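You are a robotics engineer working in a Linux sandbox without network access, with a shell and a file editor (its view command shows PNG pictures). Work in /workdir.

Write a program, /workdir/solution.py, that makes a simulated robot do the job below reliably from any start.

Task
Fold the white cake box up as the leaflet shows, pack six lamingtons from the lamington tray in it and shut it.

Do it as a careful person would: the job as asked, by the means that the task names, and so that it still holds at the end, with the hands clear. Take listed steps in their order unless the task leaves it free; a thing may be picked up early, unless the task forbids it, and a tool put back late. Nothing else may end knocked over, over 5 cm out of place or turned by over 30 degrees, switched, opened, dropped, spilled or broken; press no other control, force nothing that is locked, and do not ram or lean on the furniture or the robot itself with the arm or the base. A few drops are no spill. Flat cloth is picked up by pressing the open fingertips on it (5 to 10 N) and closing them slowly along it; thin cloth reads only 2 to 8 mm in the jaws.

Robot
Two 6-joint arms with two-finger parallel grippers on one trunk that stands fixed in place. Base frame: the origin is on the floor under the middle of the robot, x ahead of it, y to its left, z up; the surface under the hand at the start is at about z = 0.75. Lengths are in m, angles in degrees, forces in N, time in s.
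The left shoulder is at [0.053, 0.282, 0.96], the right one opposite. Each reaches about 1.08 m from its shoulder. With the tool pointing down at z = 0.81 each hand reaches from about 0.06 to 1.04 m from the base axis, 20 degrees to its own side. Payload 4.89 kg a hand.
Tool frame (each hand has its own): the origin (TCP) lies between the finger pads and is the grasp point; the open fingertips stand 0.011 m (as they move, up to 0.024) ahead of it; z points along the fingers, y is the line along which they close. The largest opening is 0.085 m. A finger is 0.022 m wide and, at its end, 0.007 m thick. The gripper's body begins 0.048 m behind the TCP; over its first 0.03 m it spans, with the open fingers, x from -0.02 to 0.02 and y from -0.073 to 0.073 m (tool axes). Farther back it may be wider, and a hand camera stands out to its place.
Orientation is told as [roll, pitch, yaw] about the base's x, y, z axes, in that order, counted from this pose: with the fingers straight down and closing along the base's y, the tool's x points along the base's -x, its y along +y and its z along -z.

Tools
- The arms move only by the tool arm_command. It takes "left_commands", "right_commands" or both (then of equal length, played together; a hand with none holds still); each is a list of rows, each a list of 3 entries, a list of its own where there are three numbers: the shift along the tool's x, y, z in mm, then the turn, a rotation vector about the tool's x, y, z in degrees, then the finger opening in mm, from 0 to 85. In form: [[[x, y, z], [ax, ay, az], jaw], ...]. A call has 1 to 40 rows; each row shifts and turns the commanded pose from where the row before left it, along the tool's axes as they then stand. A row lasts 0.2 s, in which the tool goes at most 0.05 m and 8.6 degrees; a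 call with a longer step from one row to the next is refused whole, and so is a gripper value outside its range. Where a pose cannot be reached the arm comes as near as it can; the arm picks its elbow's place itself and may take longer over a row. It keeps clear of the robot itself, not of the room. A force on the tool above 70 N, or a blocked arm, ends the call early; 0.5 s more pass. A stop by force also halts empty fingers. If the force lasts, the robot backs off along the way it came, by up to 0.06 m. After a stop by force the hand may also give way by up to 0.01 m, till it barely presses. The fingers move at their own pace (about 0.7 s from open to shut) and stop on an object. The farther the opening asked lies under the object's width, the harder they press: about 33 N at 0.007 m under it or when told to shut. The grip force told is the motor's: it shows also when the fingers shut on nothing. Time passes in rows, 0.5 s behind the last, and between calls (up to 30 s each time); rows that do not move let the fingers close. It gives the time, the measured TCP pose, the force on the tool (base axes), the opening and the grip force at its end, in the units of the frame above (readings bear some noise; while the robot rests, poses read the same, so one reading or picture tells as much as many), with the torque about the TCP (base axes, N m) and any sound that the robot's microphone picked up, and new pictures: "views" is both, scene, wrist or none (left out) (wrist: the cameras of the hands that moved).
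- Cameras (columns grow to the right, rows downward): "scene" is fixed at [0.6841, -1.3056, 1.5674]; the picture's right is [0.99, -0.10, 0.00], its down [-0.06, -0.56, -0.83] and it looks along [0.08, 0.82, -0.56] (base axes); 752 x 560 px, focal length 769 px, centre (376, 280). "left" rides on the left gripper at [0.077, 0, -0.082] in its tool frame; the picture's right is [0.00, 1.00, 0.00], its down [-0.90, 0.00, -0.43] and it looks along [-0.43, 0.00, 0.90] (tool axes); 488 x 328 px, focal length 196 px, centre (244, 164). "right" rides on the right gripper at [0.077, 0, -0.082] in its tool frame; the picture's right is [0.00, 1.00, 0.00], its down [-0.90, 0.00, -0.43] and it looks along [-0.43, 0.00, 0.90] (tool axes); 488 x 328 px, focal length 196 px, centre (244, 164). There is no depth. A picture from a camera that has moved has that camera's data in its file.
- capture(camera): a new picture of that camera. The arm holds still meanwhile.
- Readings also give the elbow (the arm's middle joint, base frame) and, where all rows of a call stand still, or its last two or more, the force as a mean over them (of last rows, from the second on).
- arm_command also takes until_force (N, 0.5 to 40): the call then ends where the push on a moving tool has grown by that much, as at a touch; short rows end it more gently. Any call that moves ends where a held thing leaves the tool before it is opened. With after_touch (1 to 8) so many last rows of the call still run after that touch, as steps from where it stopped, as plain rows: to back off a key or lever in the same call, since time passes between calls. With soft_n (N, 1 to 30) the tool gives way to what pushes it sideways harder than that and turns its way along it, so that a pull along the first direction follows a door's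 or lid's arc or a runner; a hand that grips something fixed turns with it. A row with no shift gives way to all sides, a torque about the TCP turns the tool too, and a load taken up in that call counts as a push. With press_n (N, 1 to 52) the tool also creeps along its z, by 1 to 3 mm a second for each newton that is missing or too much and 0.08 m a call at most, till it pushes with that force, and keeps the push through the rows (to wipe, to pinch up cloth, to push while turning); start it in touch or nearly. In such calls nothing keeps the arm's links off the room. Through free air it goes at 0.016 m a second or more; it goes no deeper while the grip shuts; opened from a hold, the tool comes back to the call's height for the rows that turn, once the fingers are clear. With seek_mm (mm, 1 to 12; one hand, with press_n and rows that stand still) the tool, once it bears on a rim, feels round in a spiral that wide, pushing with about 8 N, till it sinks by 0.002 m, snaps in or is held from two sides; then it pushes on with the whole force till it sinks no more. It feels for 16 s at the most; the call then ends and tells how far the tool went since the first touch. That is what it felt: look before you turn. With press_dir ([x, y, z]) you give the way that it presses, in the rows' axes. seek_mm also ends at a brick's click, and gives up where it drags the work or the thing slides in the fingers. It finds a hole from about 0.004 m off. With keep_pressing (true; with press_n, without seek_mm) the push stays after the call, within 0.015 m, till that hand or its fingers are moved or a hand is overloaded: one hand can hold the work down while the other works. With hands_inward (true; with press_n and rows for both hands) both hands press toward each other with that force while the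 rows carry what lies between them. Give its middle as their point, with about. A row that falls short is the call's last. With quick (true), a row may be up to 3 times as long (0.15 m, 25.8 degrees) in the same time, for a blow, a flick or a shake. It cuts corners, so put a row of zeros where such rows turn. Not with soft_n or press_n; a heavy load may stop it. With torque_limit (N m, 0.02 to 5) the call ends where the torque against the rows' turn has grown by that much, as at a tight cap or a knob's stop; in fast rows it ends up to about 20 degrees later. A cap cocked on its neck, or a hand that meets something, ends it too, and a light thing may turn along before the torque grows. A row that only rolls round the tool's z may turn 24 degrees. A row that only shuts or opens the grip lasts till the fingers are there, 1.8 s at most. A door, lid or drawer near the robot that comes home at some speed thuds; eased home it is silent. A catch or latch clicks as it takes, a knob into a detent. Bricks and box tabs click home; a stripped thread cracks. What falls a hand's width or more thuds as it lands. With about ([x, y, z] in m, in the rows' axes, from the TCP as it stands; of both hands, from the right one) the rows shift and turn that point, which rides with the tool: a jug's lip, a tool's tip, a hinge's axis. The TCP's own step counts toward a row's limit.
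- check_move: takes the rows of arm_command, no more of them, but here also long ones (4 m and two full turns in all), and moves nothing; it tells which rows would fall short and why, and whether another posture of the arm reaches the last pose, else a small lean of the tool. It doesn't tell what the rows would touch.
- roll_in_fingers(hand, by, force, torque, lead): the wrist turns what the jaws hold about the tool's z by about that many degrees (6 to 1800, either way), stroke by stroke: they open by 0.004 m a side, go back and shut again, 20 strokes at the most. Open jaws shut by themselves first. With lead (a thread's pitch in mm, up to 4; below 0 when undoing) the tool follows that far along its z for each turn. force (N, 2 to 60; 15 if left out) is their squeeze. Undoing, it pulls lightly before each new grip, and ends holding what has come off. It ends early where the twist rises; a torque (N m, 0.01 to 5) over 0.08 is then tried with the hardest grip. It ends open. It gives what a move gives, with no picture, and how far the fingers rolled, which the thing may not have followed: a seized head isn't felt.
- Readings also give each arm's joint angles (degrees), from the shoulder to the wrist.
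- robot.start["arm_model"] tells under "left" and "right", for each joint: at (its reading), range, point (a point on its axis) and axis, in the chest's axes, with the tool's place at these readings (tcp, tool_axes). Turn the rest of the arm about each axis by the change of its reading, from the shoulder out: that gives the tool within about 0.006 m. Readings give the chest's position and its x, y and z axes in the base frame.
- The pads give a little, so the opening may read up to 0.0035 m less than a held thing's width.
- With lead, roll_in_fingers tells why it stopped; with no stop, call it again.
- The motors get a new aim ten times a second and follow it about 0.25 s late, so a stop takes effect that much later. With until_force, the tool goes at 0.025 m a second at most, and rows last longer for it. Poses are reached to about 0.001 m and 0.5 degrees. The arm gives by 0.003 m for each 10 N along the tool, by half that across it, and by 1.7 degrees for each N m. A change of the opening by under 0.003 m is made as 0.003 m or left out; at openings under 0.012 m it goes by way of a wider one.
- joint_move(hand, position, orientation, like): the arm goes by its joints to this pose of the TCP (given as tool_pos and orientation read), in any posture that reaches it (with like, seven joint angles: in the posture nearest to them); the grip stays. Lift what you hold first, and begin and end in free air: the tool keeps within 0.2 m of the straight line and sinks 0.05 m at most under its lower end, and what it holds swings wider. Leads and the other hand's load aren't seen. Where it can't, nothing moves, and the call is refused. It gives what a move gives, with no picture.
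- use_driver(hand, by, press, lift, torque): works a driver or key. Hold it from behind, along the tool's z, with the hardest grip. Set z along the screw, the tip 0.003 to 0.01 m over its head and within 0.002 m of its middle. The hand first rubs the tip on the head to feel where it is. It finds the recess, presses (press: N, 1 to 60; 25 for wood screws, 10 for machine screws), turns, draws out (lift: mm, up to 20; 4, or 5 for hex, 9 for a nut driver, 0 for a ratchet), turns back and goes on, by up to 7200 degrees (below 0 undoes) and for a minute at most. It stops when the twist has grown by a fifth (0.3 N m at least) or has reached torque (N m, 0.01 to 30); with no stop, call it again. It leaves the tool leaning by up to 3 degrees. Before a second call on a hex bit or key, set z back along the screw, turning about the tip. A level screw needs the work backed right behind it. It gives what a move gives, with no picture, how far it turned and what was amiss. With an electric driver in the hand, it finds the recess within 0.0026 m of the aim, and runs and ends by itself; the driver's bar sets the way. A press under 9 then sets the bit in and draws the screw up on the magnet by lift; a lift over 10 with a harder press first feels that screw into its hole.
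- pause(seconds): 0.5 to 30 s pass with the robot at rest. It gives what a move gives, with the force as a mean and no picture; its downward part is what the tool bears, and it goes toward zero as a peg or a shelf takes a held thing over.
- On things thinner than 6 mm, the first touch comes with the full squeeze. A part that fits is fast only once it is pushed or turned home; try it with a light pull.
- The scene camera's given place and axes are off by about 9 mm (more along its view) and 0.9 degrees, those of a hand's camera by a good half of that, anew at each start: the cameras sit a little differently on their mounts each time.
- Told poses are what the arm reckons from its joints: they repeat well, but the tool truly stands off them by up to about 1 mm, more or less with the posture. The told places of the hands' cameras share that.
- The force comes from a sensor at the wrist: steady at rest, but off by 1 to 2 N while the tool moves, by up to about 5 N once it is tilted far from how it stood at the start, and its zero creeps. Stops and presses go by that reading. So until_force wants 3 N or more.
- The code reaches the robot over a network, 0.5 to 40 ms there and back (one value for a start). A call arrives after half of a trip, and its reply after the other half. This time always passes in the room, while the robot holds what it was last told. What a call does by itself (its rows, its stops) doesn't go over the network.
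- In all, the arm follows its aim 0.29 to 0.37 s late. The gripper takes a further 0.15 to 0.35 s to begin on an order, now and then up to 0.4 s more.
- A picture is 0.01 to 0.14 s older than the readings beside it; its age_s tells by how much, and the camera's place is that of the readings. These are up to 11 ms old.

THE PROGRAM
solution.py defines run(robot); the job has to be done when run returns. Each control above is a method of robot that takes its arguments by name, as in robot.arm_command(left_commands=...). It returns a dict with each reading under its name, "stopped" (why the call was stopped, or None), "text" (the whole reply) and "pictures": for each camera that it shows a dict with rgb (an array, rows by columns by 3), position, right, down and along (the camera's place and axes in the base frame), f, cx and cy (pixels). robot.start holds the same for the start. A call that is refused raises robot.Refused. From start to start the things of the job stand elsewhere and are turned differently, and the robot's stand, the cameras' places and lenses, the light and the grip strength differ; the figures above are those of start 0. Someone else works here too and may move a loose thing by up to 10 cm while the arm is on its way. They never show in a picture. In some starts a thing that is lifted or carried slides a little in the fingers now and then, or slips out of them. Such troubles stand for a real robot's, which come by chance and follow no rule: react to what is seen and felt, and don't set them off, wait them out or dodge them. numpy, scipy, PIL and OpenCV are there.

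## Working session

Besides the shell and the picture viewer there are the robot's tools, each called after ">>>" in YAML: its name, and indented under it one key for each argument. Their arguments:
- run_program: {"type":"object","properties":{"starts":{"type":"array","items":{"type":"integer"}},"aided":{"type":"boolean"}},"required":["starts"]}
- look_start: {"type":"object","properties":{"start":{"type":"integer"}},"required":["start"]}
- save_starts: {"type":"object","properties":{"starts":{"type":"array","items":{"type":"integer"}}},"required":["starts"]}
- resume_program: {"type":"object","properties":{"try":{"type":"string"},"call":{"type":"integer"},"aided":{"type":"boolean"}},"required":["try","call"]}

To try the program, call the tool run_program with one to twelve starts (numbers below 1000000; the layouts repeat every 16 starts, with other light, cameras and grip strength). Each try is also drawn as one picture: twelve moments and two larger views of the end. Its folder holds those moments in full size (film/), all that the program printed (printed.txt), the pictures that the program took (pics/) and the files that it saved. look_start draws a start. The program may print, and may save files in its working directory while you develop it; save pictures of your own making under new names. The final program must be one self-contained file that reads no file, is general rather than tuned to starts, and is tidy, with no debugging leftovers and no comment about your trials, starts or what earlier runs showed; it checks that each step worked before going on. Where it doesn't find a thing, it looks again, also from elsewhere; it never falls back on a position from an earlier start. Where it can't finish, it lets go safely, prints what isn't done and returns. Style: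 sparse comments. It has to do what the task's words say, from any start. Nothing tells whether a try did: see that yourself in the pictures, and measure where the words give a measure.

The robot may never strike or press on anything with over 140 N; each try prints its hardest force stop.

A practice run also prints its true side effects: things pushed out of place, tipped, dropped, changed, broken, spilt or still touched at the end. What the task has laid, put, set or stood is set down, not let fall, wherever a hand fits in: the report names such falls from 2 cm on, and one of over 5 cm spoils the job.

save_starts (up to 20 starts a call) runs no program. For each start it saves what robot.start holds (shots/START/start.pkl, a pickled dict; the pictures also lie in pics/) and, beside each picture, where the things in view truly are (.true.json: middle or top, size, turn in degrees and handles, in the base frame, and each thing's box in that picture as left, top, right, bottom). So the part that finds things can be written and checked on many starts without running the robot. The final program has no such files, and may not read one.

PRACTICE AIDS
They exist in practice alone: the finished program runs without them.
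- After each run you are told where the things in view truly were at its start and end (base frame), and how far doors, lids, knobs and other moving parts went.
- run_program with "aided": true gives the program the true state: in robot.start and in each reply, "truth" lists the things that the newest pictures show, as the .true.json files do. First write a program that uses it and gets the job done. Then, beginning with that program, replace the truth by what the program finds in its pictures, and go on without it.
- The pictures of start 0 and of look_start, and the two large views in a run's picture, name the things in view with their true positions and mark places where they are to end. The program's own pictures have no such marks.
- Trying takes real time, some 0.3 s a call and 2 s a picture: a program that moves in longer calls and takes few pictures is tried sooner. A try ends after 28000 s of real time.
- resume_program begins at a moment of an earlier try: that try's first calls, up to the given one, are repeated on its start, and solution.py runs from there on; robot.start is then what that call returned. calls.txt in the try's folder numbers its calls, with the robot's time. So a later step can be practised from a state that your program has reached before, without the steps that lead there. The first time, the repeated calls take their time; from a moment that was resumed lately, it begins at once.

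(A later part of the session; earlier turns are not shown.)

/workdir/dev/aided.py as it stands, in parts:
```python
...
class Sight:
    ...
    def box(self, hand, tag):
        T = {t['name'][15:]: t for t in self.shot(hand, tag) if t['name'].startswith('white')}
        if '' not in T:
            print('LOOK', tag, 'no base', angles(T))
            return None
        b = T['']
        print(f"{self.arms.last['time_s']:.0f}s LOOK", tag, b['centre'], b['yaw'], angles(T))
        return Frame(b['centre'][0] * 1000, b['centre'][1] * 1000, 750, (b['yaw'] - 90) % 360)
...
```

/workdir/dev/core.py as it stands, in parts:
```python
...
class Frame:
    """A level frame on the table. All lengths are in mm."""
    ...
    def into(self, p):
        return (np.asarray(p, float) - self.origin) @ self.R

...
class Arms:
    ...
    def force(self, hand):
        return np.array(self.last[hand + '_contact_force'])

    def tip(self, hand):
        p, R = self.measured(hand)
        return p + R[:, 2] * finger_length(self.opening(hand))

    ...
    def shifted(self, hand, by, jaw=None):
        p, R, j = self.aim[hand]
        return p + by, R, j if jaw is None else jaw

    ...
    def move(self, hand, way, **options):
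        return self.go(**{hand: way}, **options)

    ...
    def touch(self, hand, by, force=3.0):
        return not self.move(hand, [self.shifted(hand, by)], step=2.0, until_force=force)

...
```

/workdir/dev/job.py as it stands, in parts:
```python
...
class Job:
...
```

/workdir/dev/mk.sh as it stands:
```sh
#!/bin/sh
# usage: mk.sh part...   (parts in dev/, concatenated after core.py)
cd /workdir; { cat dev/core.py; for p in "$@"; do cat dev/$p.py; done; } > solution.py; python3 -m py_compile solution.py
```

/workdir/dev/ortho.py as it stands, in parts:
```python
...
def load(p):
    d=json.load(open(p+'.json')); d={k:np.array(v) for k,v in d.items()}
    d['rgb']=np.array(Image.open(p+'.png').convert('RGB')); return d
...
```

```bash
cd /workdir; cat dev/job.py; cat dev/aided.py; cat dev/dbg.py
```

```text
FOLD_AT, PACK_AT = (710.0, -200.0), (710.0, -85.0)
TABLE = 750.0
SLOTS = [(u, v) for u in (-26, 22) for v in (-56, 0, 56)]


def wrap(deg, period=360.0):
    return (deg + period / 2) % period - period / 2


class Job:
    def __init__(self, robot):
        self.arms = Arms(robot)
        self.sight = Sight(self.arms)
        self.box = None

    def over(self, hand, goal, height=110.0):
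        """A way up, across and down to a pose."""
        level = max(TABLE + height + 24, goal[0][2])
        up = self.arms.shifted(hand, Z * max(0.0, level - self.arms.aim[hand][0][2]))
        return [up, (np.r_[goal[0][:2], level], goal[1], goal[2]), goal]

    def look(self, hand, u, tag, z=230.0, v=0.0, camera=90.0):
        a = self.arms
        a.move(hand, self.over(hand, self.box.pose([u, v, z], attitude(camera), a.aim[hand][2]), 150))
        self.box = self.sight.box(hand, tag) or self.box

    def hold(self, hand, u, R, force=35.0, z=3.0, height=110.0):
        a = self.arms
        a.move(hand, self.over(hand, self.box.pose([u, 0, z + 9], R), height))
        a.touch(hand, -Z * 16)
        a.bear_down(hand, force)

    def release(self, hand):
        a = self.arms
        a.move(hand, [a.shifted(hand, Z * 40)], step=10.0)
        a.resync(hand)

    def let_go(self, hand, jaw=30.0, rise=70.0):
        a = self.arms
        a.move(hand, [a.shifted(hand, 0, jaw)])
        a.move(hand, [a.shifted(hand, Z * rise)])

    def slide_tray(self, tray, by):
        a = self.arms
        side = min(range(4), key=lambda k: heading(tray.yaw + 90 * k) @ [1, 0.6, 0])
        rim = heading(90 * side) * [95, 135, 0] * 0.98
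        R = attitude(wrap(90 * side + 90 + tray.yaw - 180, 180) + 180 - tray.yaw)
        a.move('left', self.over('left', tray.pose(rim + Z * 6, R, 30)))
        a.move('left', [a.shifted('left', 0, 0)] * 2)
        self.log('tray pinched', 'left')
        a.move('left', [a.shifted('left', by)], step=10.0)
        self.log('tray slid', 'left')
        self.let_go('left', 24)

    def make_room(self):
        a = self.arms
        a.go(left=[Frame(640, 200, TABLE, 0).pose([0, 0, 260], attitude(180), 85)], right=[Frame(700, -260, TABLE, 0).pose([0, 0, 260], attitude(180), 85)])
        self.box = self.sight.box('right', 'first')
        tray = self.sight.tray('left', 'first')
        near = min(tray.out([x, y, 0])[1] for x in (-95, 95) for y in (-135, 135))
        self.tray_shift = max(0.0, FOLD_AT[1] + 225 - near)
        self.tray_edge = near
        if self.tray_shift > 8:
            self.slide_tray(tray, Y * self.tray_shift)
        else:
            self.tray_shift = 0.0
        a.move('left', self.over('left', Frame(640, near + self.tray_shift + 150, TABLE, 0).pose([0, 0, 260], attitude(180), 85)))
        self.sight.tray('left', 'room')
        self.look('right', -60, 'cal1')
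        self.look('right', -60, 'cal2', 330, 0, 180)
        self.look('right', -20, 'cal3', 200, 30, 0)
        self.look('right', -80, 'cal4', 170)

    def square_up(self):
        a, goal = self.arms, Frame(*FOLD_AT, TABLE, 90)
        for _ in range(4):
            box = self.box
            shift, turn = goal.origin - box.origin, wrap(goal.yaw - box.yaw)
            if np.linalg.norm(shift) < 12 and abs(turn) < 4:
                return
            via = (box.origin + goal.origin) / 2
            while np.linalg.norm(via - box.origin) + np.linalg.norm(goal.origin - via) < 5.5 * abs(turn):
                via = via - Y * 5
            share = np.linalg.norm(via - box.origin) / (np.linalg.norm(via - box.origin) + np.linalg.norm(goal.origin - via))
            at = lambda frame, z: frame.pose([0, 0, z], attitude(90), 85)
            a.move('right', self.over('right', at(box, 12)))
            a.touch('right', -Z * 16)
            a.bear_down('right', 8)
            z = a.aim['right'][0][2] - at(box, 0)[0][2]
            a.bear_down('right', 8, [at(Frame(*via, box.yaw + turn * share), z), at(goal, z)], step=10.0, turn=3.0)
            self.release('right')
            self.look('right', -60, 'dragged')

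    def prise(self, hand, tool, angle, push=13.0):
        """Lift a flat flap: one finger raises its edge by friction, then the other takes it from lower down."""
        a, crease = self.arms, tool.crease
        w, out = crease.width, self.box.R @ crease.out
        a.move(hand, self.over(hand, tool.pose(crease.point(0, w + 6) + Z * 5, -1, 0, 6)))
        zero = a.force(hand)
        a.touch(hand, -Z * 7)
        floor = Z * (np.clip(self.box.into(a.tip(hand))[2], -1.5, 1.5) + 0.3)
        give = push / 3
        for _ in range(4):
            a.move(hand, [tool.pose(crease.point(0, w - give) + floor, -1, 0, 6)], step=4.0)
            missing = push - (a.force(hand) - zero) @ out
            self.log('load', hand)
            if abs(missing) < 0.2 * push:
                break
            give += missing / 3
        sprung = (a.measured(hand)[0] - a.aim[hand][0]) @ out
        crease.at = crease.at + crease.out * (sprung - give) + floor
        rise, lean = 7.0, np.degrees(np.arcsin(6.5 / (2 * tool.REACH)))
        first = np.degrees(rise / w)
        way = [tool.pose(crease.point(first * k, w - sprung), -1, lean * k, 6) for k in (1 / 3, 2 / 3, 1)]
        way += [tool.pose(crease.point(first, w - sprung), -1, lean, 0)]
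        for t in np.r_[first, sweep(first, angle, 270 / w)]:
            give = sprung * np.interp(t, [20, 50], [1, 0.15])
            lap = np.interp(t, [60, 90], [6.5, 10])
            way.append(tool.pose(crease.push_point(t, lap) - crease.out * give * (t < 90), 1, lean, -4))
        a.move(hand, way)
        return lean

    def fold(self, hand, crease, camera, toward, angle, dwell):
        a, tool = self.arms, Pusher(self.box, crease, camera, toward)
        lean = self.prise(hand, tool, angle)
        a.wait(dwell)
        self.log('held', hand, True)
        back = [crease.push_point(t) for t in sweep(angle, 0.55 * angle - 14, 15)]
        a.move(hand, [tool.pose(p, 1, lean, -4) for p in back + [back[-1] + crease.out * 12 + Z * 5]])

    def ear_pose(self, end, side, angle, gap=0.0, radius=40.0, height=30.0):
        """Upright shut fingers against the outer face of an ear."""
        c, s = np.cos(np.radians([SIDE_REST, angle])), np.sin(np.radians([SIDE_REST, angle]))
        up, inward = np.array([0, side * c[0], s[0]]), np.array([0, -side * s[0], c[0]])
        along, normal = end * c[1] * X + s[1] * inward, end * s[1] * X - c[1] * inward
        p = np.array([end * 71, side * 96.5, HALF]) + up * height + along * radius
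        R = attitude(90)
        clear = HALF + gap + np.abs(normal @ R[:, :2]) @ [TIP_X, TIP_Y] + max(0.0, -normal[2]) * (54 - height)
        return self.box.pose(p + normal * [1, 1, 0] * clear, R)

    def tuck(self, hand, end, side, angle, dwell):
        a = self.arms
        a.move(hand, self.over(hand, self.ear_pose(end, side, 0, 9), 85))
        a.move(hand, [self.ear_pose(end, side, t) for t in sweep(-15, angle, 15)])
        a.wait(dwell)
        self.log('ear held', hand, True)
        way = [self.ear_pose(end, side, t) for t in sweep(angle, 0.55 * angle - 12, 20)]
        a.move(hand, way + [(way[-1][0] + Z * 50,) + way[-1][1:]])

    def fold_sides(self):
        a = self.arms
        a.move('right', [self.box.pose([-220, 0, 230], attitude(90), 20)])
        self.look('left', 60, 'lcal1', 230)
        self.look('left', 80, 'lcal2', 300, 40, 0)
        self.look('left', 100, 'lcal3', 170, 60, 45)
        self.hold('left', 35, attitude(90, 30, 10))
        self.look('right', -110, 'held')
        for side in (-1, 1):
            self.fold('right', Crease(-15, side * 96.5, side * 90, 55), 90, 180, 136, 7)
        self.look('right', -90, 'sides', 170)

    def fold_ears(self):
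        for side in (-1, 1):
            self.tuck('right', -1, side, 155, 3)
        self.look('right', -110, 'back ears', 170)
        self.release('left')
        self.hold('left', 160, attitude(90, 30, 10), 15)
        self.look('right', -20, 'held front', 170)
        for side in (-1, 1):
            self.tuck('right', 1, side, 150, 1)
        self.look('right', 0, 'ears', 170)

    def pinch_side(self, side, u=-10.0):
        """Stand a side upright between the right hand's pads, which then hold the box."""
        a, R = self.arms, attitude(180, 20, 180)
        pose = lambda inner, jaw, z: self.box.pose([u, side * (inner + jaw / 2), z], R, jaw)
        back = lambda p: (p[0] - self.box.R @ X * 110,) + p[1:]
        via = [back(a.aim['right']), back(pose(86, 44, 85))] if side > 0 else self.over('right', pose(86, 44, 75), 75)
        a.move('right', via + [pose(86, 44, 75), pose(86, 44, 9)])
        a.move('right', [pose(91, 38, 9), pose(93, 30, 9), pose(94, 22, 9), pose(94, 14, 9), pose(96.5, 0, 9), pose(96.5, 0, 9)])
        self.log('pinched', 'right', True)

    def raise_front(self):
        a = self.arms
        self.release('left')
        a.move('left', self.over('left', self.box.pose([230, 0, 170], attitude(90), 20)))
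        self.hold('right', -45, attitude(90, 35, 180))
        self.look('left', 150, 'before front', 170)
        tool = Pusher(self.box, Crease(74, 0, 0, 113), 0, 90)
        lean = self.prise('left', tool, 90)
        way = [tool.pose(tool.crease.push_point(t), 1, lean, -4) for t in sweep(90, 32, 12)]
        a.move('left', way + [(way[-1][0] + self.box.R @ [20, 0, 30],) + way[-1][1:]])
        self.release('right')
        self.look('left', 170, 'front raised', 150)

    def straddle(self, roll, radius, jaw=None):
        """One finger on the inner wall's outer face, the other behind the front wall."""
        p = front_point(89, roll, radius)
        jaw = 76.5 - p[0] if jaw is None else jaw
        return self.box.pose(p + X * jaw / 2, attitude(90), jaw)

    def roll_front(self):
        a, flap, R = self.arms, Crease(74, 0, 0, 113), attitude(90)
        self.pinch_side(-1)
        self.box = self.sight.box('left', 'pinched')
        shut = lambda p: self.box.pose(p + X * TIP_Y, R)
        start = shut(flap.push_point(28))
        a.move('left', [(start[0] + self.box.R @ [15, 0, 30],) + start[1:], start])
        a.move('left', [shut(flap.push_point(t)) for t in sweep(28, 90, 8)])
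        a.move('left', [shut(front_point(wall, roll, 44)) for wall, roll in ((90, 15), (90, 30), (90, 45), (89, 60), (88, 72), (87, 84))], step=4.0)
        self.log('hooked', 'left', True)
        self.let_go('right')
        self.pinch_side(1)
        for jaw in (0, 8, 16, 24, 32, 40, 48):
            a.move('left', [self.straddle(88, 44 - jaw / 16, jaw)], step=4.0)
        self.log('opened', 'left', True)
        a.move('left', [self.straddle(roll, r) for roll, r in ((100, 42), (115, 43), (130, 44), (145, 45), (158, 45))], step=4.0)
        self.log('rolled', 'left', True)
        grip = lambda jaw, z: self.box.pose([76 - max(jaw, 9.6) / 2, 0, z], R, jaw)
        for jaw, z in ((20, 14), (16, 16), (12, 18), (0, 19), (0, 17)):
            a.move('left', [grip(jaw, z)], step=4.0)
        self.log('squeezed', 'left', True)
        for _ in range(4):
            if a.opening('left') < 11:
                break
            a.move('left', [self.box.pose([68, 0, 17], R, 26)])
            self.log('eased', 'left', True)
            a.move('left', [self.box.pose([68, 0, 10], R, 26)], step=4.0)
            for jaw, z in ((16, 10), (12, 11), (0, 12)):
                a.move('left', [grip(jaw, z)], step=4.0)
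            self.log('squeezed', 'left', True)
        self.let_go('left')
        a.move('left', [self.box.pose([68, 0, 75], attitude(0))])
        a.move('left', [self.box.pose([68, 0, 46], attitude(0))], step=3.0)
        self.log('pressed', 'left', True)
        self.release('left')
        self.let_go('right')
        a.move('right', [self.box.pose([-170, 100, 120], attitude(180, 20, 180))])
        self.look('left', 60, 'rolled', 170)

    def shift_box(self, goal):
        a = self.arms
        grip = lambda frame, z, jaw: frame.pose([70.7, 0, z], attitude(90), jaw)
        a.move('left', self.over('left', grip(self.box, 25, 30), 85))
        a.move('left', [grip(self.box, 25, 0)] * 2)
        self.log('wall pinched', 'left')
        self.box = goal
        a.move('left', [grip(goal, 25.5, 0)], step=15.0)
        self.let_go('left')

    def fold_lid_flaps(self):
        self.shift_box(Frame(*PACK_AT, TABLE, 90))
        self.look('right', -230, 'shifted', 170)
        self.hold('left', -160, attitude(90, 33, 10))
        self.look('right', -270, 'lid held', 170)
        for side in (-1, 1):
            self.fold('right', Crease(-213, side * 92.5, side * 90, 47), 90, 180, 163, 5)
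        self.look('right', -270, 'wings', 170)
        self.fold('right', Crease(-267, 0, 180, 46), 180, 270, 114, 1)
        self.look('right', -270, 'flap', 170)
        self.release('left')

    def brace_front(self, force):
        self.hold('left', 77, attitude(0, 20, 0), force, 57, 110)

    def raise_back(self):
        a, chain = self.arms, Crease(-74, 0, 180, 194.5)
        self.brace_front(25)
        self.look('right', -200, 'braced', 170)
        edge = lambda t, r=201.5: self.box.pose(chain.point(t, r), attitude(0, np.interp(t, [5, 70], [45, 15]), 180), 20, TIP_X)
        a.move('right', self.over('right', edge(5.5, 240)) + [edge(5.5)])
        a.move('right', [edge(t) for t in sweep(5.5, 104, 5)])
        a.wait(2)
        self.log('back held', 'right', True)
        a.move('right', [edge(t) for t in sweep(104, 30, 8)] + [edge(30, 245)])
        self.release('left')
        a.move('right', [self.box.pose([-330, 60, 190], attitude(90), 20)])
        self.look('left', 40, 'back up', 200)

    def pack(self):
        a = self.arms
        for u, v in SLOTS:
            a.move('left', self.over('left', Frame(660, self.tray_edge + self.tray_shift + 140, TABLE, 0).pose([0, 0, 220], attitude(180), 60)))
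            cakes = [c for c in self.sight.cakes('left', 'tray') if self.box.into(c.origin)[0] > 80]
            cake = min(cakes, key=lambda c: c.origin[1])
            for _ in range(3):
                cake = Frame(*cake.origin, wrap(cake.yaw - 135, 90) + 135)
                a.move('left', self.over('left', cake.pose([0, 0, 60], attitude(0), 60), 90))
                seen = min(self.sight.cakes('left', 'hover'), key=lambda c: np.linalg.norm(c.origin - cake.origin))
                moved, cake = np.linalg.norm(seen.origin - cake.origin), Frame(*seen.origin, wrap(seen.yaw - cake.yaw, 90) + cake.yaw)
                if moved < 8:
                    break
                print('MOVED', moved)
            a.move('left', [cake.pose([0, 0, 14], attitude(0), 60)], step=15.0)
            a.move('left', [a.shifted('left', 0, 34)] * 3)
            grip = a.last['left_gripper_force']
            way = self.over('left', self.box.pose([u, v, 17], attitude(0), 34), 82)
            ok = a.move('left', way[:2], carrying=True, step=30.0)
            self.sight.cakes('left', 'carried')
            ok = ok and a.move('left', way[2:], carrying=True, step=15.0)
            print('cake', ok, grip, a.last['left_gripper_force'], a.force('left'))
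            a.move('left', [a.shifted('left', 0, 46)] * 2)
            a.move('left', [a.shifted('left', Z * 70)], step=20.0)
        self.look('left', 40, 'packed', 200)

    def shut(self):
        a = self.arms
        self.brace_front(15)
        chain, lid = Crease(-74, 0, 180, 194.5), Crease(-74, 0, 180, 139.5)
        lid.at = lid.at + 55 * Z
        edge = lambda p: self.box.pose(p, attitude(180, 12, 180), 20, -TIP_X)

        def on_lid(t):
            R, n = attitude(180, np.interp(t, [90, 130], [12, 25]), 180), (lid.point(t, 0) - lid.at) / HALF
            return self.box.pose(lid.point(t, np.interp(t, [90, 135], [124, 72])) + n * TIP_X * abs(n @ R[:, 0]), R, 20)

        a.move('right', self.over('right', edge(chain.push_point(18, 14) - X * 25), 170))
        a.move('right', [edge(chain.push_point(t, 14)) for t in sweep(12, 88, 6)])
        a.move('right', [on_lid(t) for t in sweep(90, 144, 6)])
        self.log('lid', 'right', True)
        a.move('left', [a.shifted('left', Z * 14)], step=7.0)
        a.resync('left')
        hook = lambda u, z: self.box.pose([u, 0, z], attitude(0, 10, 0), 20, -TIP_X)
        a.move('left', [a.shifted('left', self.box.R @ [45, 0, 10]), hook(115, 95)])
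        a.move('right', [on_lid(t) for t in sweep(144, 150, 4)])
        a.move('left', [hook(u, z) for u, z in ((88, 92), (76, 80), (66, 72), (57, 68))], step=6.0)
        self.log('flap in', None, True)
        a.go(left=[hook(u, 66) for u in np.linspace(57.5, 63, 8)], right=[on_lid(t) for t in sweep(150, 170, 2.5)])
        self.log('lowered', None, True)
        a.move('left', [hook(85, 75)], step=10.0)
        a.move('left', [hook(150, 120)])
        a.move('right', [on_lid(t) for t in sweep(170, 180.5, 2)])
        self.log('shut', 'right', True)
        a.move('right', [a.shifted('right', Z * 50)], step=10.0)
        self.look('right', -60, 'shut', 200)

    def tidy_up(self):
        a = self.arms
        if self.tray_shift:
            a.move('right', [Frame(600, -420, TABLE, 0).pose([0, 0, 260], attitude(180), 20)])
            by = min(0.0, self.tray_edge - 25 - self.box.out([76, 0, 0])[1])
            push = lambda u, z: self.box.pose([u, 0, z], attitude(0, 15, 0), 85, -TIP_X)
            a.move('left', self.over('left', push(82, 18)))
            a.move('left', [push(76 + by, 18)], step=10.0)
            a.move('left', self.over('left', Frame(640, self.tray_edge + self.tray_shift + 150, TABLE, 0).pose([0, 0, 260], attitude(180), 85))[1:], )
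            self.slide_tray(self.sight.tray('left', 'back'), -Y * self.tray_shift)
        a.go(left=[Frame(600, 300, TABLE, 0).pose([0, 0, 260], attitude(180), 85)], right=[Frame(600, -350, TABLE, 0).pose([0, 0, 260], attitude(180), 85)])
        self.sight.box('right', 'end')

    def log(self, *a):
        pass


STEPS = ['make_room', 'square_up', 'fold_sides', 'fold_ears', 'raise_front', 'roll_front', 'fold_lid_flaps', 'raise_back', 'pack', 'shut', 'tidy_up']


def run(robot):
    job = Job(robot)
    for step in STEPS:
        print('==', step)
        getattr(job, step)()
import pickle
class Sight:
    def __init__(self, arms):
        self.arms, self.n = arms, 0
    def shot(self, hand, tag):
        a = self.arms
        r = a.robot.capture(camera=hand)
        T = list(r['truth'])
        for c in ('scene',):
            T += a.robot.capture(camera=c)['truth']
        self.n += 1
        pickle.dump(dict(tag=tag, hand=hand, pic=r['pictures'][hand], tool=a.measured(hand), jaw=a.opening(hand), truth=T, own=len(r['truth']), time=a.last['time_s']), open(f'look_{self.n:03d}.pkl', 'wb'))
        return T
    def box(self, hand, tag):
        T = {t['name'][15:]: t for t in self.shot(hand, tag) if t['name'].startswith('white')}
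        if '' not in T:
            print('LOOK', tag, 'no base', angles(T))
            return None
        b = T['']
        print(f"{self.arms.last['time_s']:.0f}s LOOK", tag, b['centre'], b['yaw'], angles(T))
        return Frame(b['centre'][0] * 1000, b['centre'][1] * 1000, 750, (b['yaw'] - 90) % 360)
    def tray(self, hand, tag):
        T = self.shot(hand, tag)
        t = [t for t in T if t['name'] == 'lamington tray']
        if t:
            c, yaw = t[0]['centre'], t[0]['yaw']
        else:
            C = np.array(list({tuple(t['centre']) for t in T if t['name'] == 'lamington'}))
            c = C.mean(0)
            d = np.linalg.svd((C - c)[:, :2])[2][1]
            yaw = np.degrees(np.arctan2(d[1], d[0]))
        print('TRAY', tag, np.array(c) * 1000, yaw, len(t))
        return Frame(c[0] * 1000, c[1] * 1000, 750, yaw)
    def cakes(self, hand, tag):
        C = {tuple(t['centre']): t for t in self.shot(hand, tag) if t['name'] == 'lamington'}
        return [Frame(c[0] * 1000, c[1] * 1000, c[2] * 1000 - 15, t['yaw']) for c, t in C.items()]

np.set_printoptions(suppress=True, precision=1, linewidth=200)
def truth(robot, cams=('scene', 'left', 'right')):
    T = {}
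    for c in cams:
        for t in robot.capture(camera=c).get('truth', []):
            if t['name'].startswith('white'): T[t['name'][15:]] = t
    return T
HIDE = set()
def angles(T):
    sh = lambda k: ''.join(w[0] for w in k.split())
    return ' '.join(f"{sh(k)}={t['now']:.1f}" for k, t in sorted(T.items()) if 'now' in t and abs(t['now']) >= 1.5 and sh(k) not in HIDE)
def true_box(robot):
    T = truth(robot)
    b = T['']
    print('BOX', b['centre'], b['yaw'], b['tilt'], angles(T))
    return Frame(b['centre'][0] * 1000, b['centre'][1] * 1000, 750, b['yaw'] - 90)
def _note(self, ways, options):
    r = self.last
    if r['stopped'] and 'as much as was asked' not in r['stopped']: print('STOP', r['stopped'][:200])
    for l in r['text'].split('\n'):
        if ':' not in l or l.split(':')[0] not in KNOWN:
            if 'stops so far' not in l and 'stopped in row' not in l and 'as much as was asked' not in l and 'joints allow' not in l: print('  TXT', l[:200])
KNOWN = {'time_s', 'chest position', 'chest axes'} | {h + k for h in HANDS for k in ('_tool_pos', '_orientation', '_contact_force', '_torque', '_opening', '_gripper_force', '_joint angles', '_elbow', '_mean force', '_still pressing with')}
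Arms.note = _note
_go = Arms.go
def go(self, *a, **k):
    ok = _go(self, *a, **k)
    for h in HANDS:
        if k.get(h):
            e = self.measured(h)[0] - self.aim[h][0]
            if np.linalg.norm(e) > 7: print('MISS', h, e, self.force(h))
    return ok
Arms.go = go
def _log(self, tag, hand=None, look=False):
    a = self.arms
    o = f"{a.last['time_s']:.0f}s {tag}"
    for h in ([hand] if hand else HANDS):
        o += f" {h[0]} {self.box.into(a.tip(h))} F{self.box.R.T @ a.force(h)}" + (f" j{a.opening(h):.1f}" if a.opening(h) > .5 else '')
    if look: o += ' ' + angles(truth(a.robot, (hand or 'left', 'scene')))
    print(o)
Job.log = _log

def _spheres(p, R, jaw):
    S = []
    for sg in (-1, 1):
        S += [(0, sg * (jaw / 2 + 4), 12, 11), (0, sg * (jaw / 2 + 8), -8, 12), (0, sg * (jaw * .35 + 22), -28, 16), (0, sg * (44 + jaw * .12), -55, 20)]
    S += [(0, 0, -68, 22), (0, 0, -110, 42), (0, 0, -150, 42), (0, 0, -200, 45), (0, 0, -250, 55), (77, 0, -95, 26), (50, 0, -120, 20)]
    S = np.array(S, float)
    return p + S[:, :3] @ R.T, S[:, 3]
def _gap(A, B):
    (p, r), (q, s) = _spheres(*A), _spheres(*B)
    return (np.linalg.norm(p[:, None] - q[None], axis=2) - r[:, None] - s[None]).min()
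def _dense(a, way):
    out = []
    for b in way:
        for t in np.linspace(0, 1, 7)[1:]:
            out.append((a[0] + (b[0] - a[0]) * t, a[1] @ Rot.from_rotvec(Rot.from_matrix(a[1].T @ b[1]).as_rotvec() * t).as_matrix(), b[2]))
        a = b
    return out
_go2 = Arms.go
def go2(self, *a, **k):
    P = {h: _dense(self.aim[h], k[h]) if k.get(h) else [self.aim[h]] for h in HANDS}
    n = max(map(len, P.values()))
    g = min(_gap(P['left'][min(i, len(P['left']) - 1)], P['right'][min(i, len(P['right']) - 1)]) for i in range(n))
    if g < 12: print(f'CLOSE {g:.0f} at {self.last["time_s"]:.0f}s')
    return _go2(self, *a, **k)
Arms.go = go2
```

```bash
cd /workdir; sed -n 60,100p runs/040_start6/calls.txt | cut -c1-260
```

```text
60 78.0 s arm_command
61 79.9 s arm_command
62 81.2 s arm_command
63 83.8 s arm_command
64 83.8 s capture
65 83.8 s capture
66 86.5 s arm_command
67 88.0 s arm_command
68 89.3 s arm_command
69 90.2 s arm_command
70 97.3 s arm_command
71 104.8 s pause
72 104.8 s capture
73 104.8 s capture
74 107.0 s arm_command
75 110.2 s arm_command
76 111.9 s arm_command
77 113.2 s arm_command
78 114.1 s arm_command
79 121.2 s arm_command
80 128.7 s pause
81 128.7 s capture
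82 128.8 s capture
83 131.0 s arm_command
84 133.3 s arm_command
85 133.3 s capture
86 133.3 s capture
87 135.4 s arm_command
88 138.5 s arm_command
89 142.0 s pause
90 142.1 s capture
91 142.1 s capture
92 144.2 s arm_command
93 146.5 s arm_command
94 149.6 s arm_command
95 153.1 s pause
96 153.1 s capture
97 153.1 s capture
98 155.2 s arm_command
99 156.9 s arm_command
100 156.9 s capture
```

View /workdir/runs/040_start6/film.png

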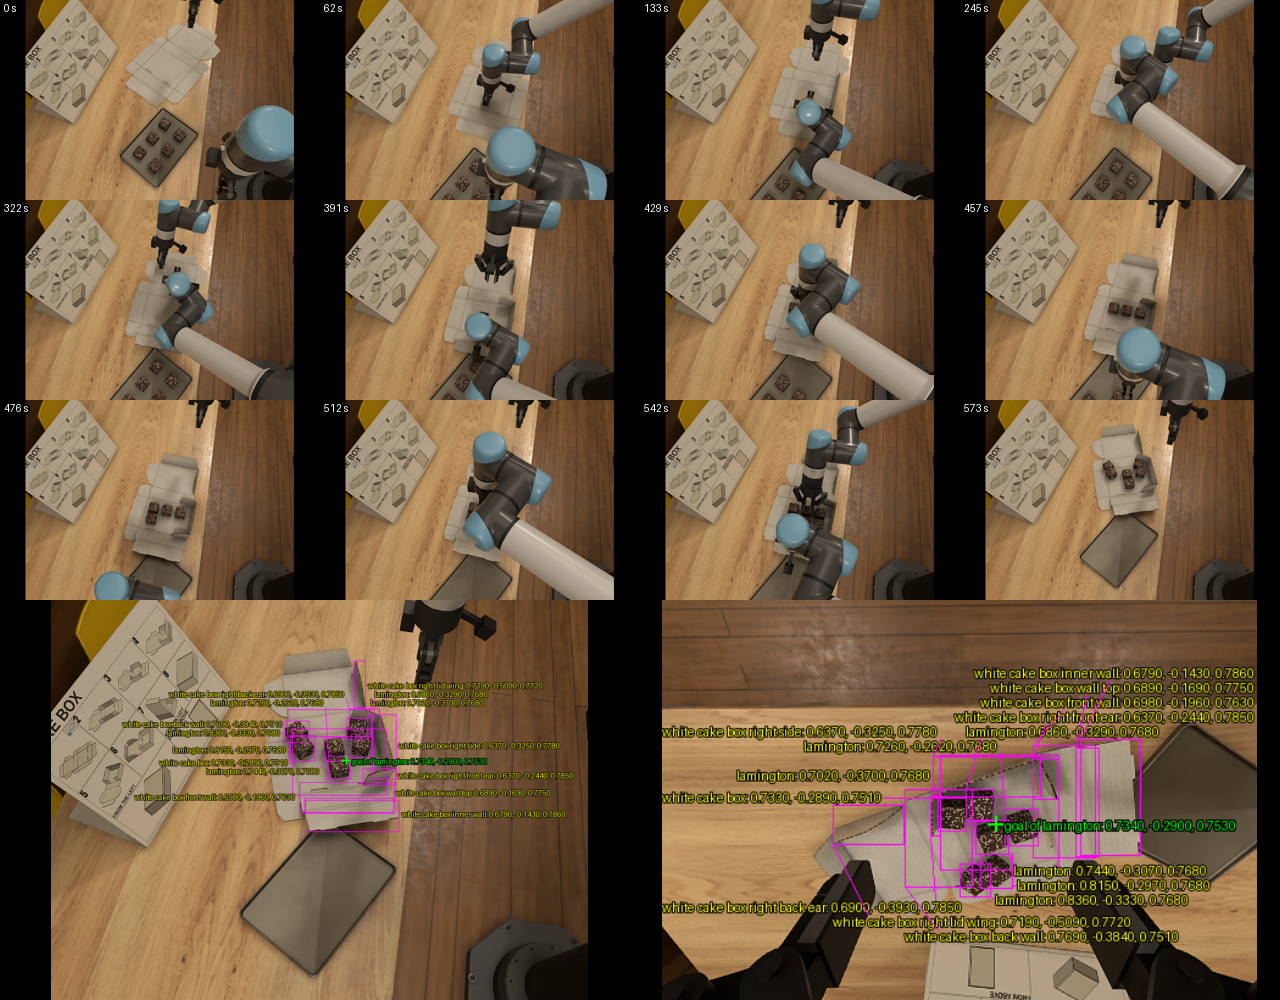

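```bash
cd /workdir; cat > dev/x1.py <<'EOF'
def run(robot):
    job = Job(robot); a = job.arms
    job.box = Frame(712, -203, 750, 87)
    print(robot.start['text'])
    for k in range(3):
        print('before', job.box.into(a.tip('right')), a.force('right'))
        a.touch('right', -Z * 7)
        print(a.last['stopped'], job.box.into(a.tip('right')), a.force('right'), a.last['right_joint angles'])
    a.move('right', [a.shifted('right', Z * 5)])
    for k in range(9):
        a.move('right', [a.shifted('right', -Z * 1)])
        print(job.box.into(a.tip('right')), job.box.into(a.aim['right'][0])[2], a.force('right'))
EOF
dev/mk.sh aided job dbg x1
```

```text
(no output)
```

>>> resume_program:
  try: "runs/040_start6"
  call: 66
  aided: true

```text
start 6: the program ran to its end; ended at 99 s after 13 calls; force stops 0; side effects: cb tray was pushed out of place; cake box is still touched; picture: runs/041_start6/film.png
truly, at the start (base frame, m): white cake box middle [0.753, -0.354, 0.751], turned 152.0 degrees; lamington middle [0.717, 0.101, 0.769], turned 147.0 degrees; white cake box inside top [0.752, -0.356, 0.753], turned 152.0 degrees; lamington middle [0.748, -0.001, 0.769], turned 150.0 degrees; lamington middle [0.681, 0.034, 0.769], turned 156.0 degrees; lamington middle [0.645, -0.033, 0.769], turned 149.0 degrees; lamington middle [0.712, -0.068, 0.769], turned 158.0 degrees; lamington middle [0.784, 0.065, 0.769], turned 155.0 degrees; white cake box back wall middle [0.705, -0.444, 0.751], turned to -0.0 degrees (shut 90.0, open 0.0); white cake box lid middle [0.66, -0.53, 0.751], turned to -0.0 degrees (shut 90.0, open 0.0); white cake box right back ear middle [0.596, -0.385, 0.751], turned to 0.0 degrees (shut 90.0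, open 0.0); white cake box right lid wing middle [0.559, -0.48, 0.751], turned to 0.0 degrees (shut 90.0, open 0.0); white cake box right side middle [0.643, -0.296, 0.751], turned to 0.0 degrees (shut 90.0, open 0.0); white cake box left back ear middle [0.815, -0.501, 0.751], turned to 0.0 degrees (shut 90.0, open 0.0); white cake box left lid wing middle [0.758, -0.585, 0.751], turned to 0.0 degrees (shut 90.0, open 0.0); white cake box lid flap middle [0.617, -0.611, 0.751], turned to 0.0 degrees (shut 90.0, open 0.0)
truly, at the end (base frame, m): white cake box middle [0.713, -0.203, 0.751], turned 177.0 degrees; lamington middle [0.718, 0.275, 0.769], turned 147.0 degrees; white cake box inside top [0.713, -0.205, 0.753], turned 177.0 degrees; lamington middle [0.749, 0.172, 0.769], turned 150.0 degrees; lamington middle [0.682, 0.208, 0.769], turned 156.0 degrees; lamington middle [0.646, 0.141, 0.769], turned 149.0 degrees; lamington middle [0.713, 0.105, 0.769], turned 158.0 degrees; lamington middle [0.785, 0.239, 0.769], turned 155.0 degrees; white cake box left side middle [0.837, -0.21, 0.752], turned to 0.0 degrees (shut 90.0, open 0.0); white cake box front wall middle [0.718, -0.102, 0.752], turned to 0.0 degrees (shut 90.0, open 0.0); white cake box wall top middle [0.72, -0.071, 0.752], turned to 0.0 degrees (shut 90.0, open 0.0); white cake box left back ear middle [0.831, -0.31, 0.752], turned to 0.0 degrees (shut 90.0, open 0.0); white cake box inner wall middle [0.722, -0.041, 0.752], turned to 0.0 degrees (shut 90.0, open 0.0); white cake box left front ear middle [0.842, -0.11, 0.752], turned to 0.0 degrees (shut 90.0, open 0.0); white cake box right side middle [0.589, -0.196, 0.752], turned to 0.0 degrees (shut 90.0, open 0.0); white cake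 box right front ear middle [0.595, -0.097, 0.752], turned to 0.0 degrees (shut 90.0, open 0.0)
truly, parts that move: white cake box back wall turns from 90 (shut) to 0 (open) degrees: -0 at the start, -0 to -0 on the way, 0 at the end; white cake box lid turns from 90 (shut) to 0 (open) degrees: -0 at the start, -0 to -0 on the way, 0 at the end; white cake box right back ear turns from 90 (shut) to 0 (open) degrees: 0 at the start, 0 to 0 on the way, 0 at the end; white cake box right lid wing turns from 90 (shut) to 0 (open) degrees: 0 at the start, 0 to 0 on the way, 0 at the end; white cake box right side turns from 90 (shut) to 0 (open) degrees: 0 at the start, 0 to 0 on the way, 0 at the end; white cake box left back ear turns from 90 (shut) to 0 (open) degrees: 0 at the start, 0 to 0 on the way, 0 at the end; white cake box left lid wing turns from 90 (shut) to 0 (open) degrees: 0 at the start, 0 to 0 on the way, 0 at the end; white cake box lid flap turns from 90 (shut) to 0 (open) degrees: 0 at the start, 0 to 0 on the way, 0 at the end
time_s: 86.5
left_tool_pos: [0.7128, -0.1549, 0.7741]
left_orientation: [-30.6, -4.9, -2.0]
left_contact_force: [-8.4, 6.0, 35.3]
left_still pressing with: 35
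left_torque: [-0.61, 0.5, -0.09]
left_opening: 0.0
left_gripper_force: 25.5
left_joint angles: [25.3, 58.2, 0.0, 68.3, 143.8, 64.0, 26.1]
left_elbow: [0.3829, 0.259, 1.1839]
right_tool_pos: [0.8818, -0.2258, 0.7806]
right_orientation: [-0.1, 0.1, 3.1]
right_contact_force: [-0.7, 0.0, 0.7]
right_torque: [-0.02, -0.1, 0.0]
right_opening: 0.02
right_gripper_force: 0.0
right_joint angles: [4.2, 60.8, 0.0, 50.9, 111.6, 90.1, 1.1]
right_elbow: [0.4299, -0.3859, 1.1668]
right joints allow a turn about the tool's z of: [170.0, -170.0]
chest position: [-0.0009, 0.0003, 0.9601]
chest axes: [[1.0, 0.0, 0.001], [0.0, 1.0, -0.0003], [-0.001, 0.0003, 1.0]]
before [ -13.9 -170.7    6.3] [-0.7  0.   0.7]
None [ -14.6 -171.5   -0.2] [-0.7 -1.   1.6] [4.1, 61.3, 0.0, 51.1, 112.3, 90.1, 1.1]
before [ -14.6 -171.5   -0.2] [-0.7 -1.   1.6]
stopped in row 3 (right hand): the force on the tool changed by as much as was asked; the commanded pose now lies on the row's line, as far along as the tool got [ -14.  -171.2    0. ] [-0.8 -0.4  1.1] [4.2, 61.3, 0.0, 50.9, 112.1, 90.0, 1.1]
before [ -14.  -171.2    0. ] [-0.8 -0.4  1.1]
stopped in row 3 (right hand): the force on the tool changed by as much as was asked; the commanded pose now lies on the row's line, as far along as the tool got [ -13.9 -171.3    0. ] [-0.8 -0.3  1.2] [4.2, 61.3, 0.0, 50.9, 112.1, 90.0, 1.1]
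[ -14.6 -171.1    3.8] 28.299999999999947 [ 0.4 -0.4  0.3]
[ -14.  -171.3    2.5] 27.299999999999947 [0.3 0.3 0.4]
[ -14.6 -170.8    1.4] 26.299999999999947 [-0.4  0.2  0.6]
[ -14.3 -171.3    0.7] 25.299999999999947 [-0.8  0.3  0.2]
[ -14.3 -171.3    0.6] 24.299999999999947 [-0.9  0.5  0.3]
[ -14.4 -171.4   -0.2] 23.29999999999995 [0.3 1.2 2.4]
[ -14.6 -171.3   -0.2] 22.29999999999995 [-2.4 -0.5  4.8]
[ -14.6 -171.3   -0.2] 21.29999999999995 [-3.3 -0.6  6.6]
[ -14.6 -171.3   -0.2] 20.29999999999995 [-4.1 -0.8  8.3]
```

```bash
cd /workdir
cat dev/mont.py; cat > dev/looks.py <<'EOF'
import sys, glob, pickle, numpy as np, cv2
run, out, cols, scale = sys.argv[1], sys.argv[2], int(sys.argv[3]), float(sys.argv[4])
ids = [int(x) for x in sys.argv[5:]]
ims = []
for i in ids:
    d = pickle.load(open(f'{run}/look_{i:03d}.pkl', 'rb'))
    im = np.ascontiguousarray(d['pic']['rgb'][:, :, ::-1])
    im = cv2.resize(im, None, fx=scale, fy=scale, interpolation=cv2.INTER_AREA)
    cv2.putText(im, f"{i} {d['tag']} {d['hand'][0]}", (3, 14), 0, .5, (0, 255, 255), 1)
    ims.append(im)
while len(ims) % cols: ims.append(ims[0] * 0)
cv2.imwrite(out, np.vstack([np.hstack(ims[i:i + cols]) for i in range(0, len(ims), cols)]))
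EOF
python3 dev/looks.py runs/040_start6 /tmp/a.png 4 0.8 1 2 4 5 6 7 10 11 12 13 14 15 16 17 18 19; python3 - <<'EOF'
import json,glob
for s in range(16):
    n=set()
    for f in glob.glob(f'/workdir/shots/{s}/pics/*.true.json'):
        d=json.load(open(f)); d=d if isinstance(d,list) else d.get('things',d)
        for t in d:
            if t['name']=='lamington': n.add(tuple(t['centre']))
    print(s,len(n),end='; ')
EOF
nproc
```

```text
import sys
from PIL import Image
out, cols, sc = sys.argv[1], int(sys.argv[2]), float(sys.argv[3])
ims=[Image.open(f).convert('RGB') for f in sys.argv[4:]]
ims=[i.resize((int(i.width*sc),int(i.height*sc)),Image.LANCZOS) for i in ims]
w=max(i.width for i in ims);h=max(i.height for i in ims)
W=Image.new('RGB',(w*cols,h*((len(ims)+cols-1)//cols)))
for k,i in enumerate(ims): W.paste(i,((k%cols)*w,(k//cols)*h))
W.save(out)
0 6; 1 6; 2 6; 3 6; 4 6; 5 6; 6 6; 7 6; 8 6; 9 6; 10 6; 11 6; 12 6; 13 6; 14 6; 15 6; 2
```

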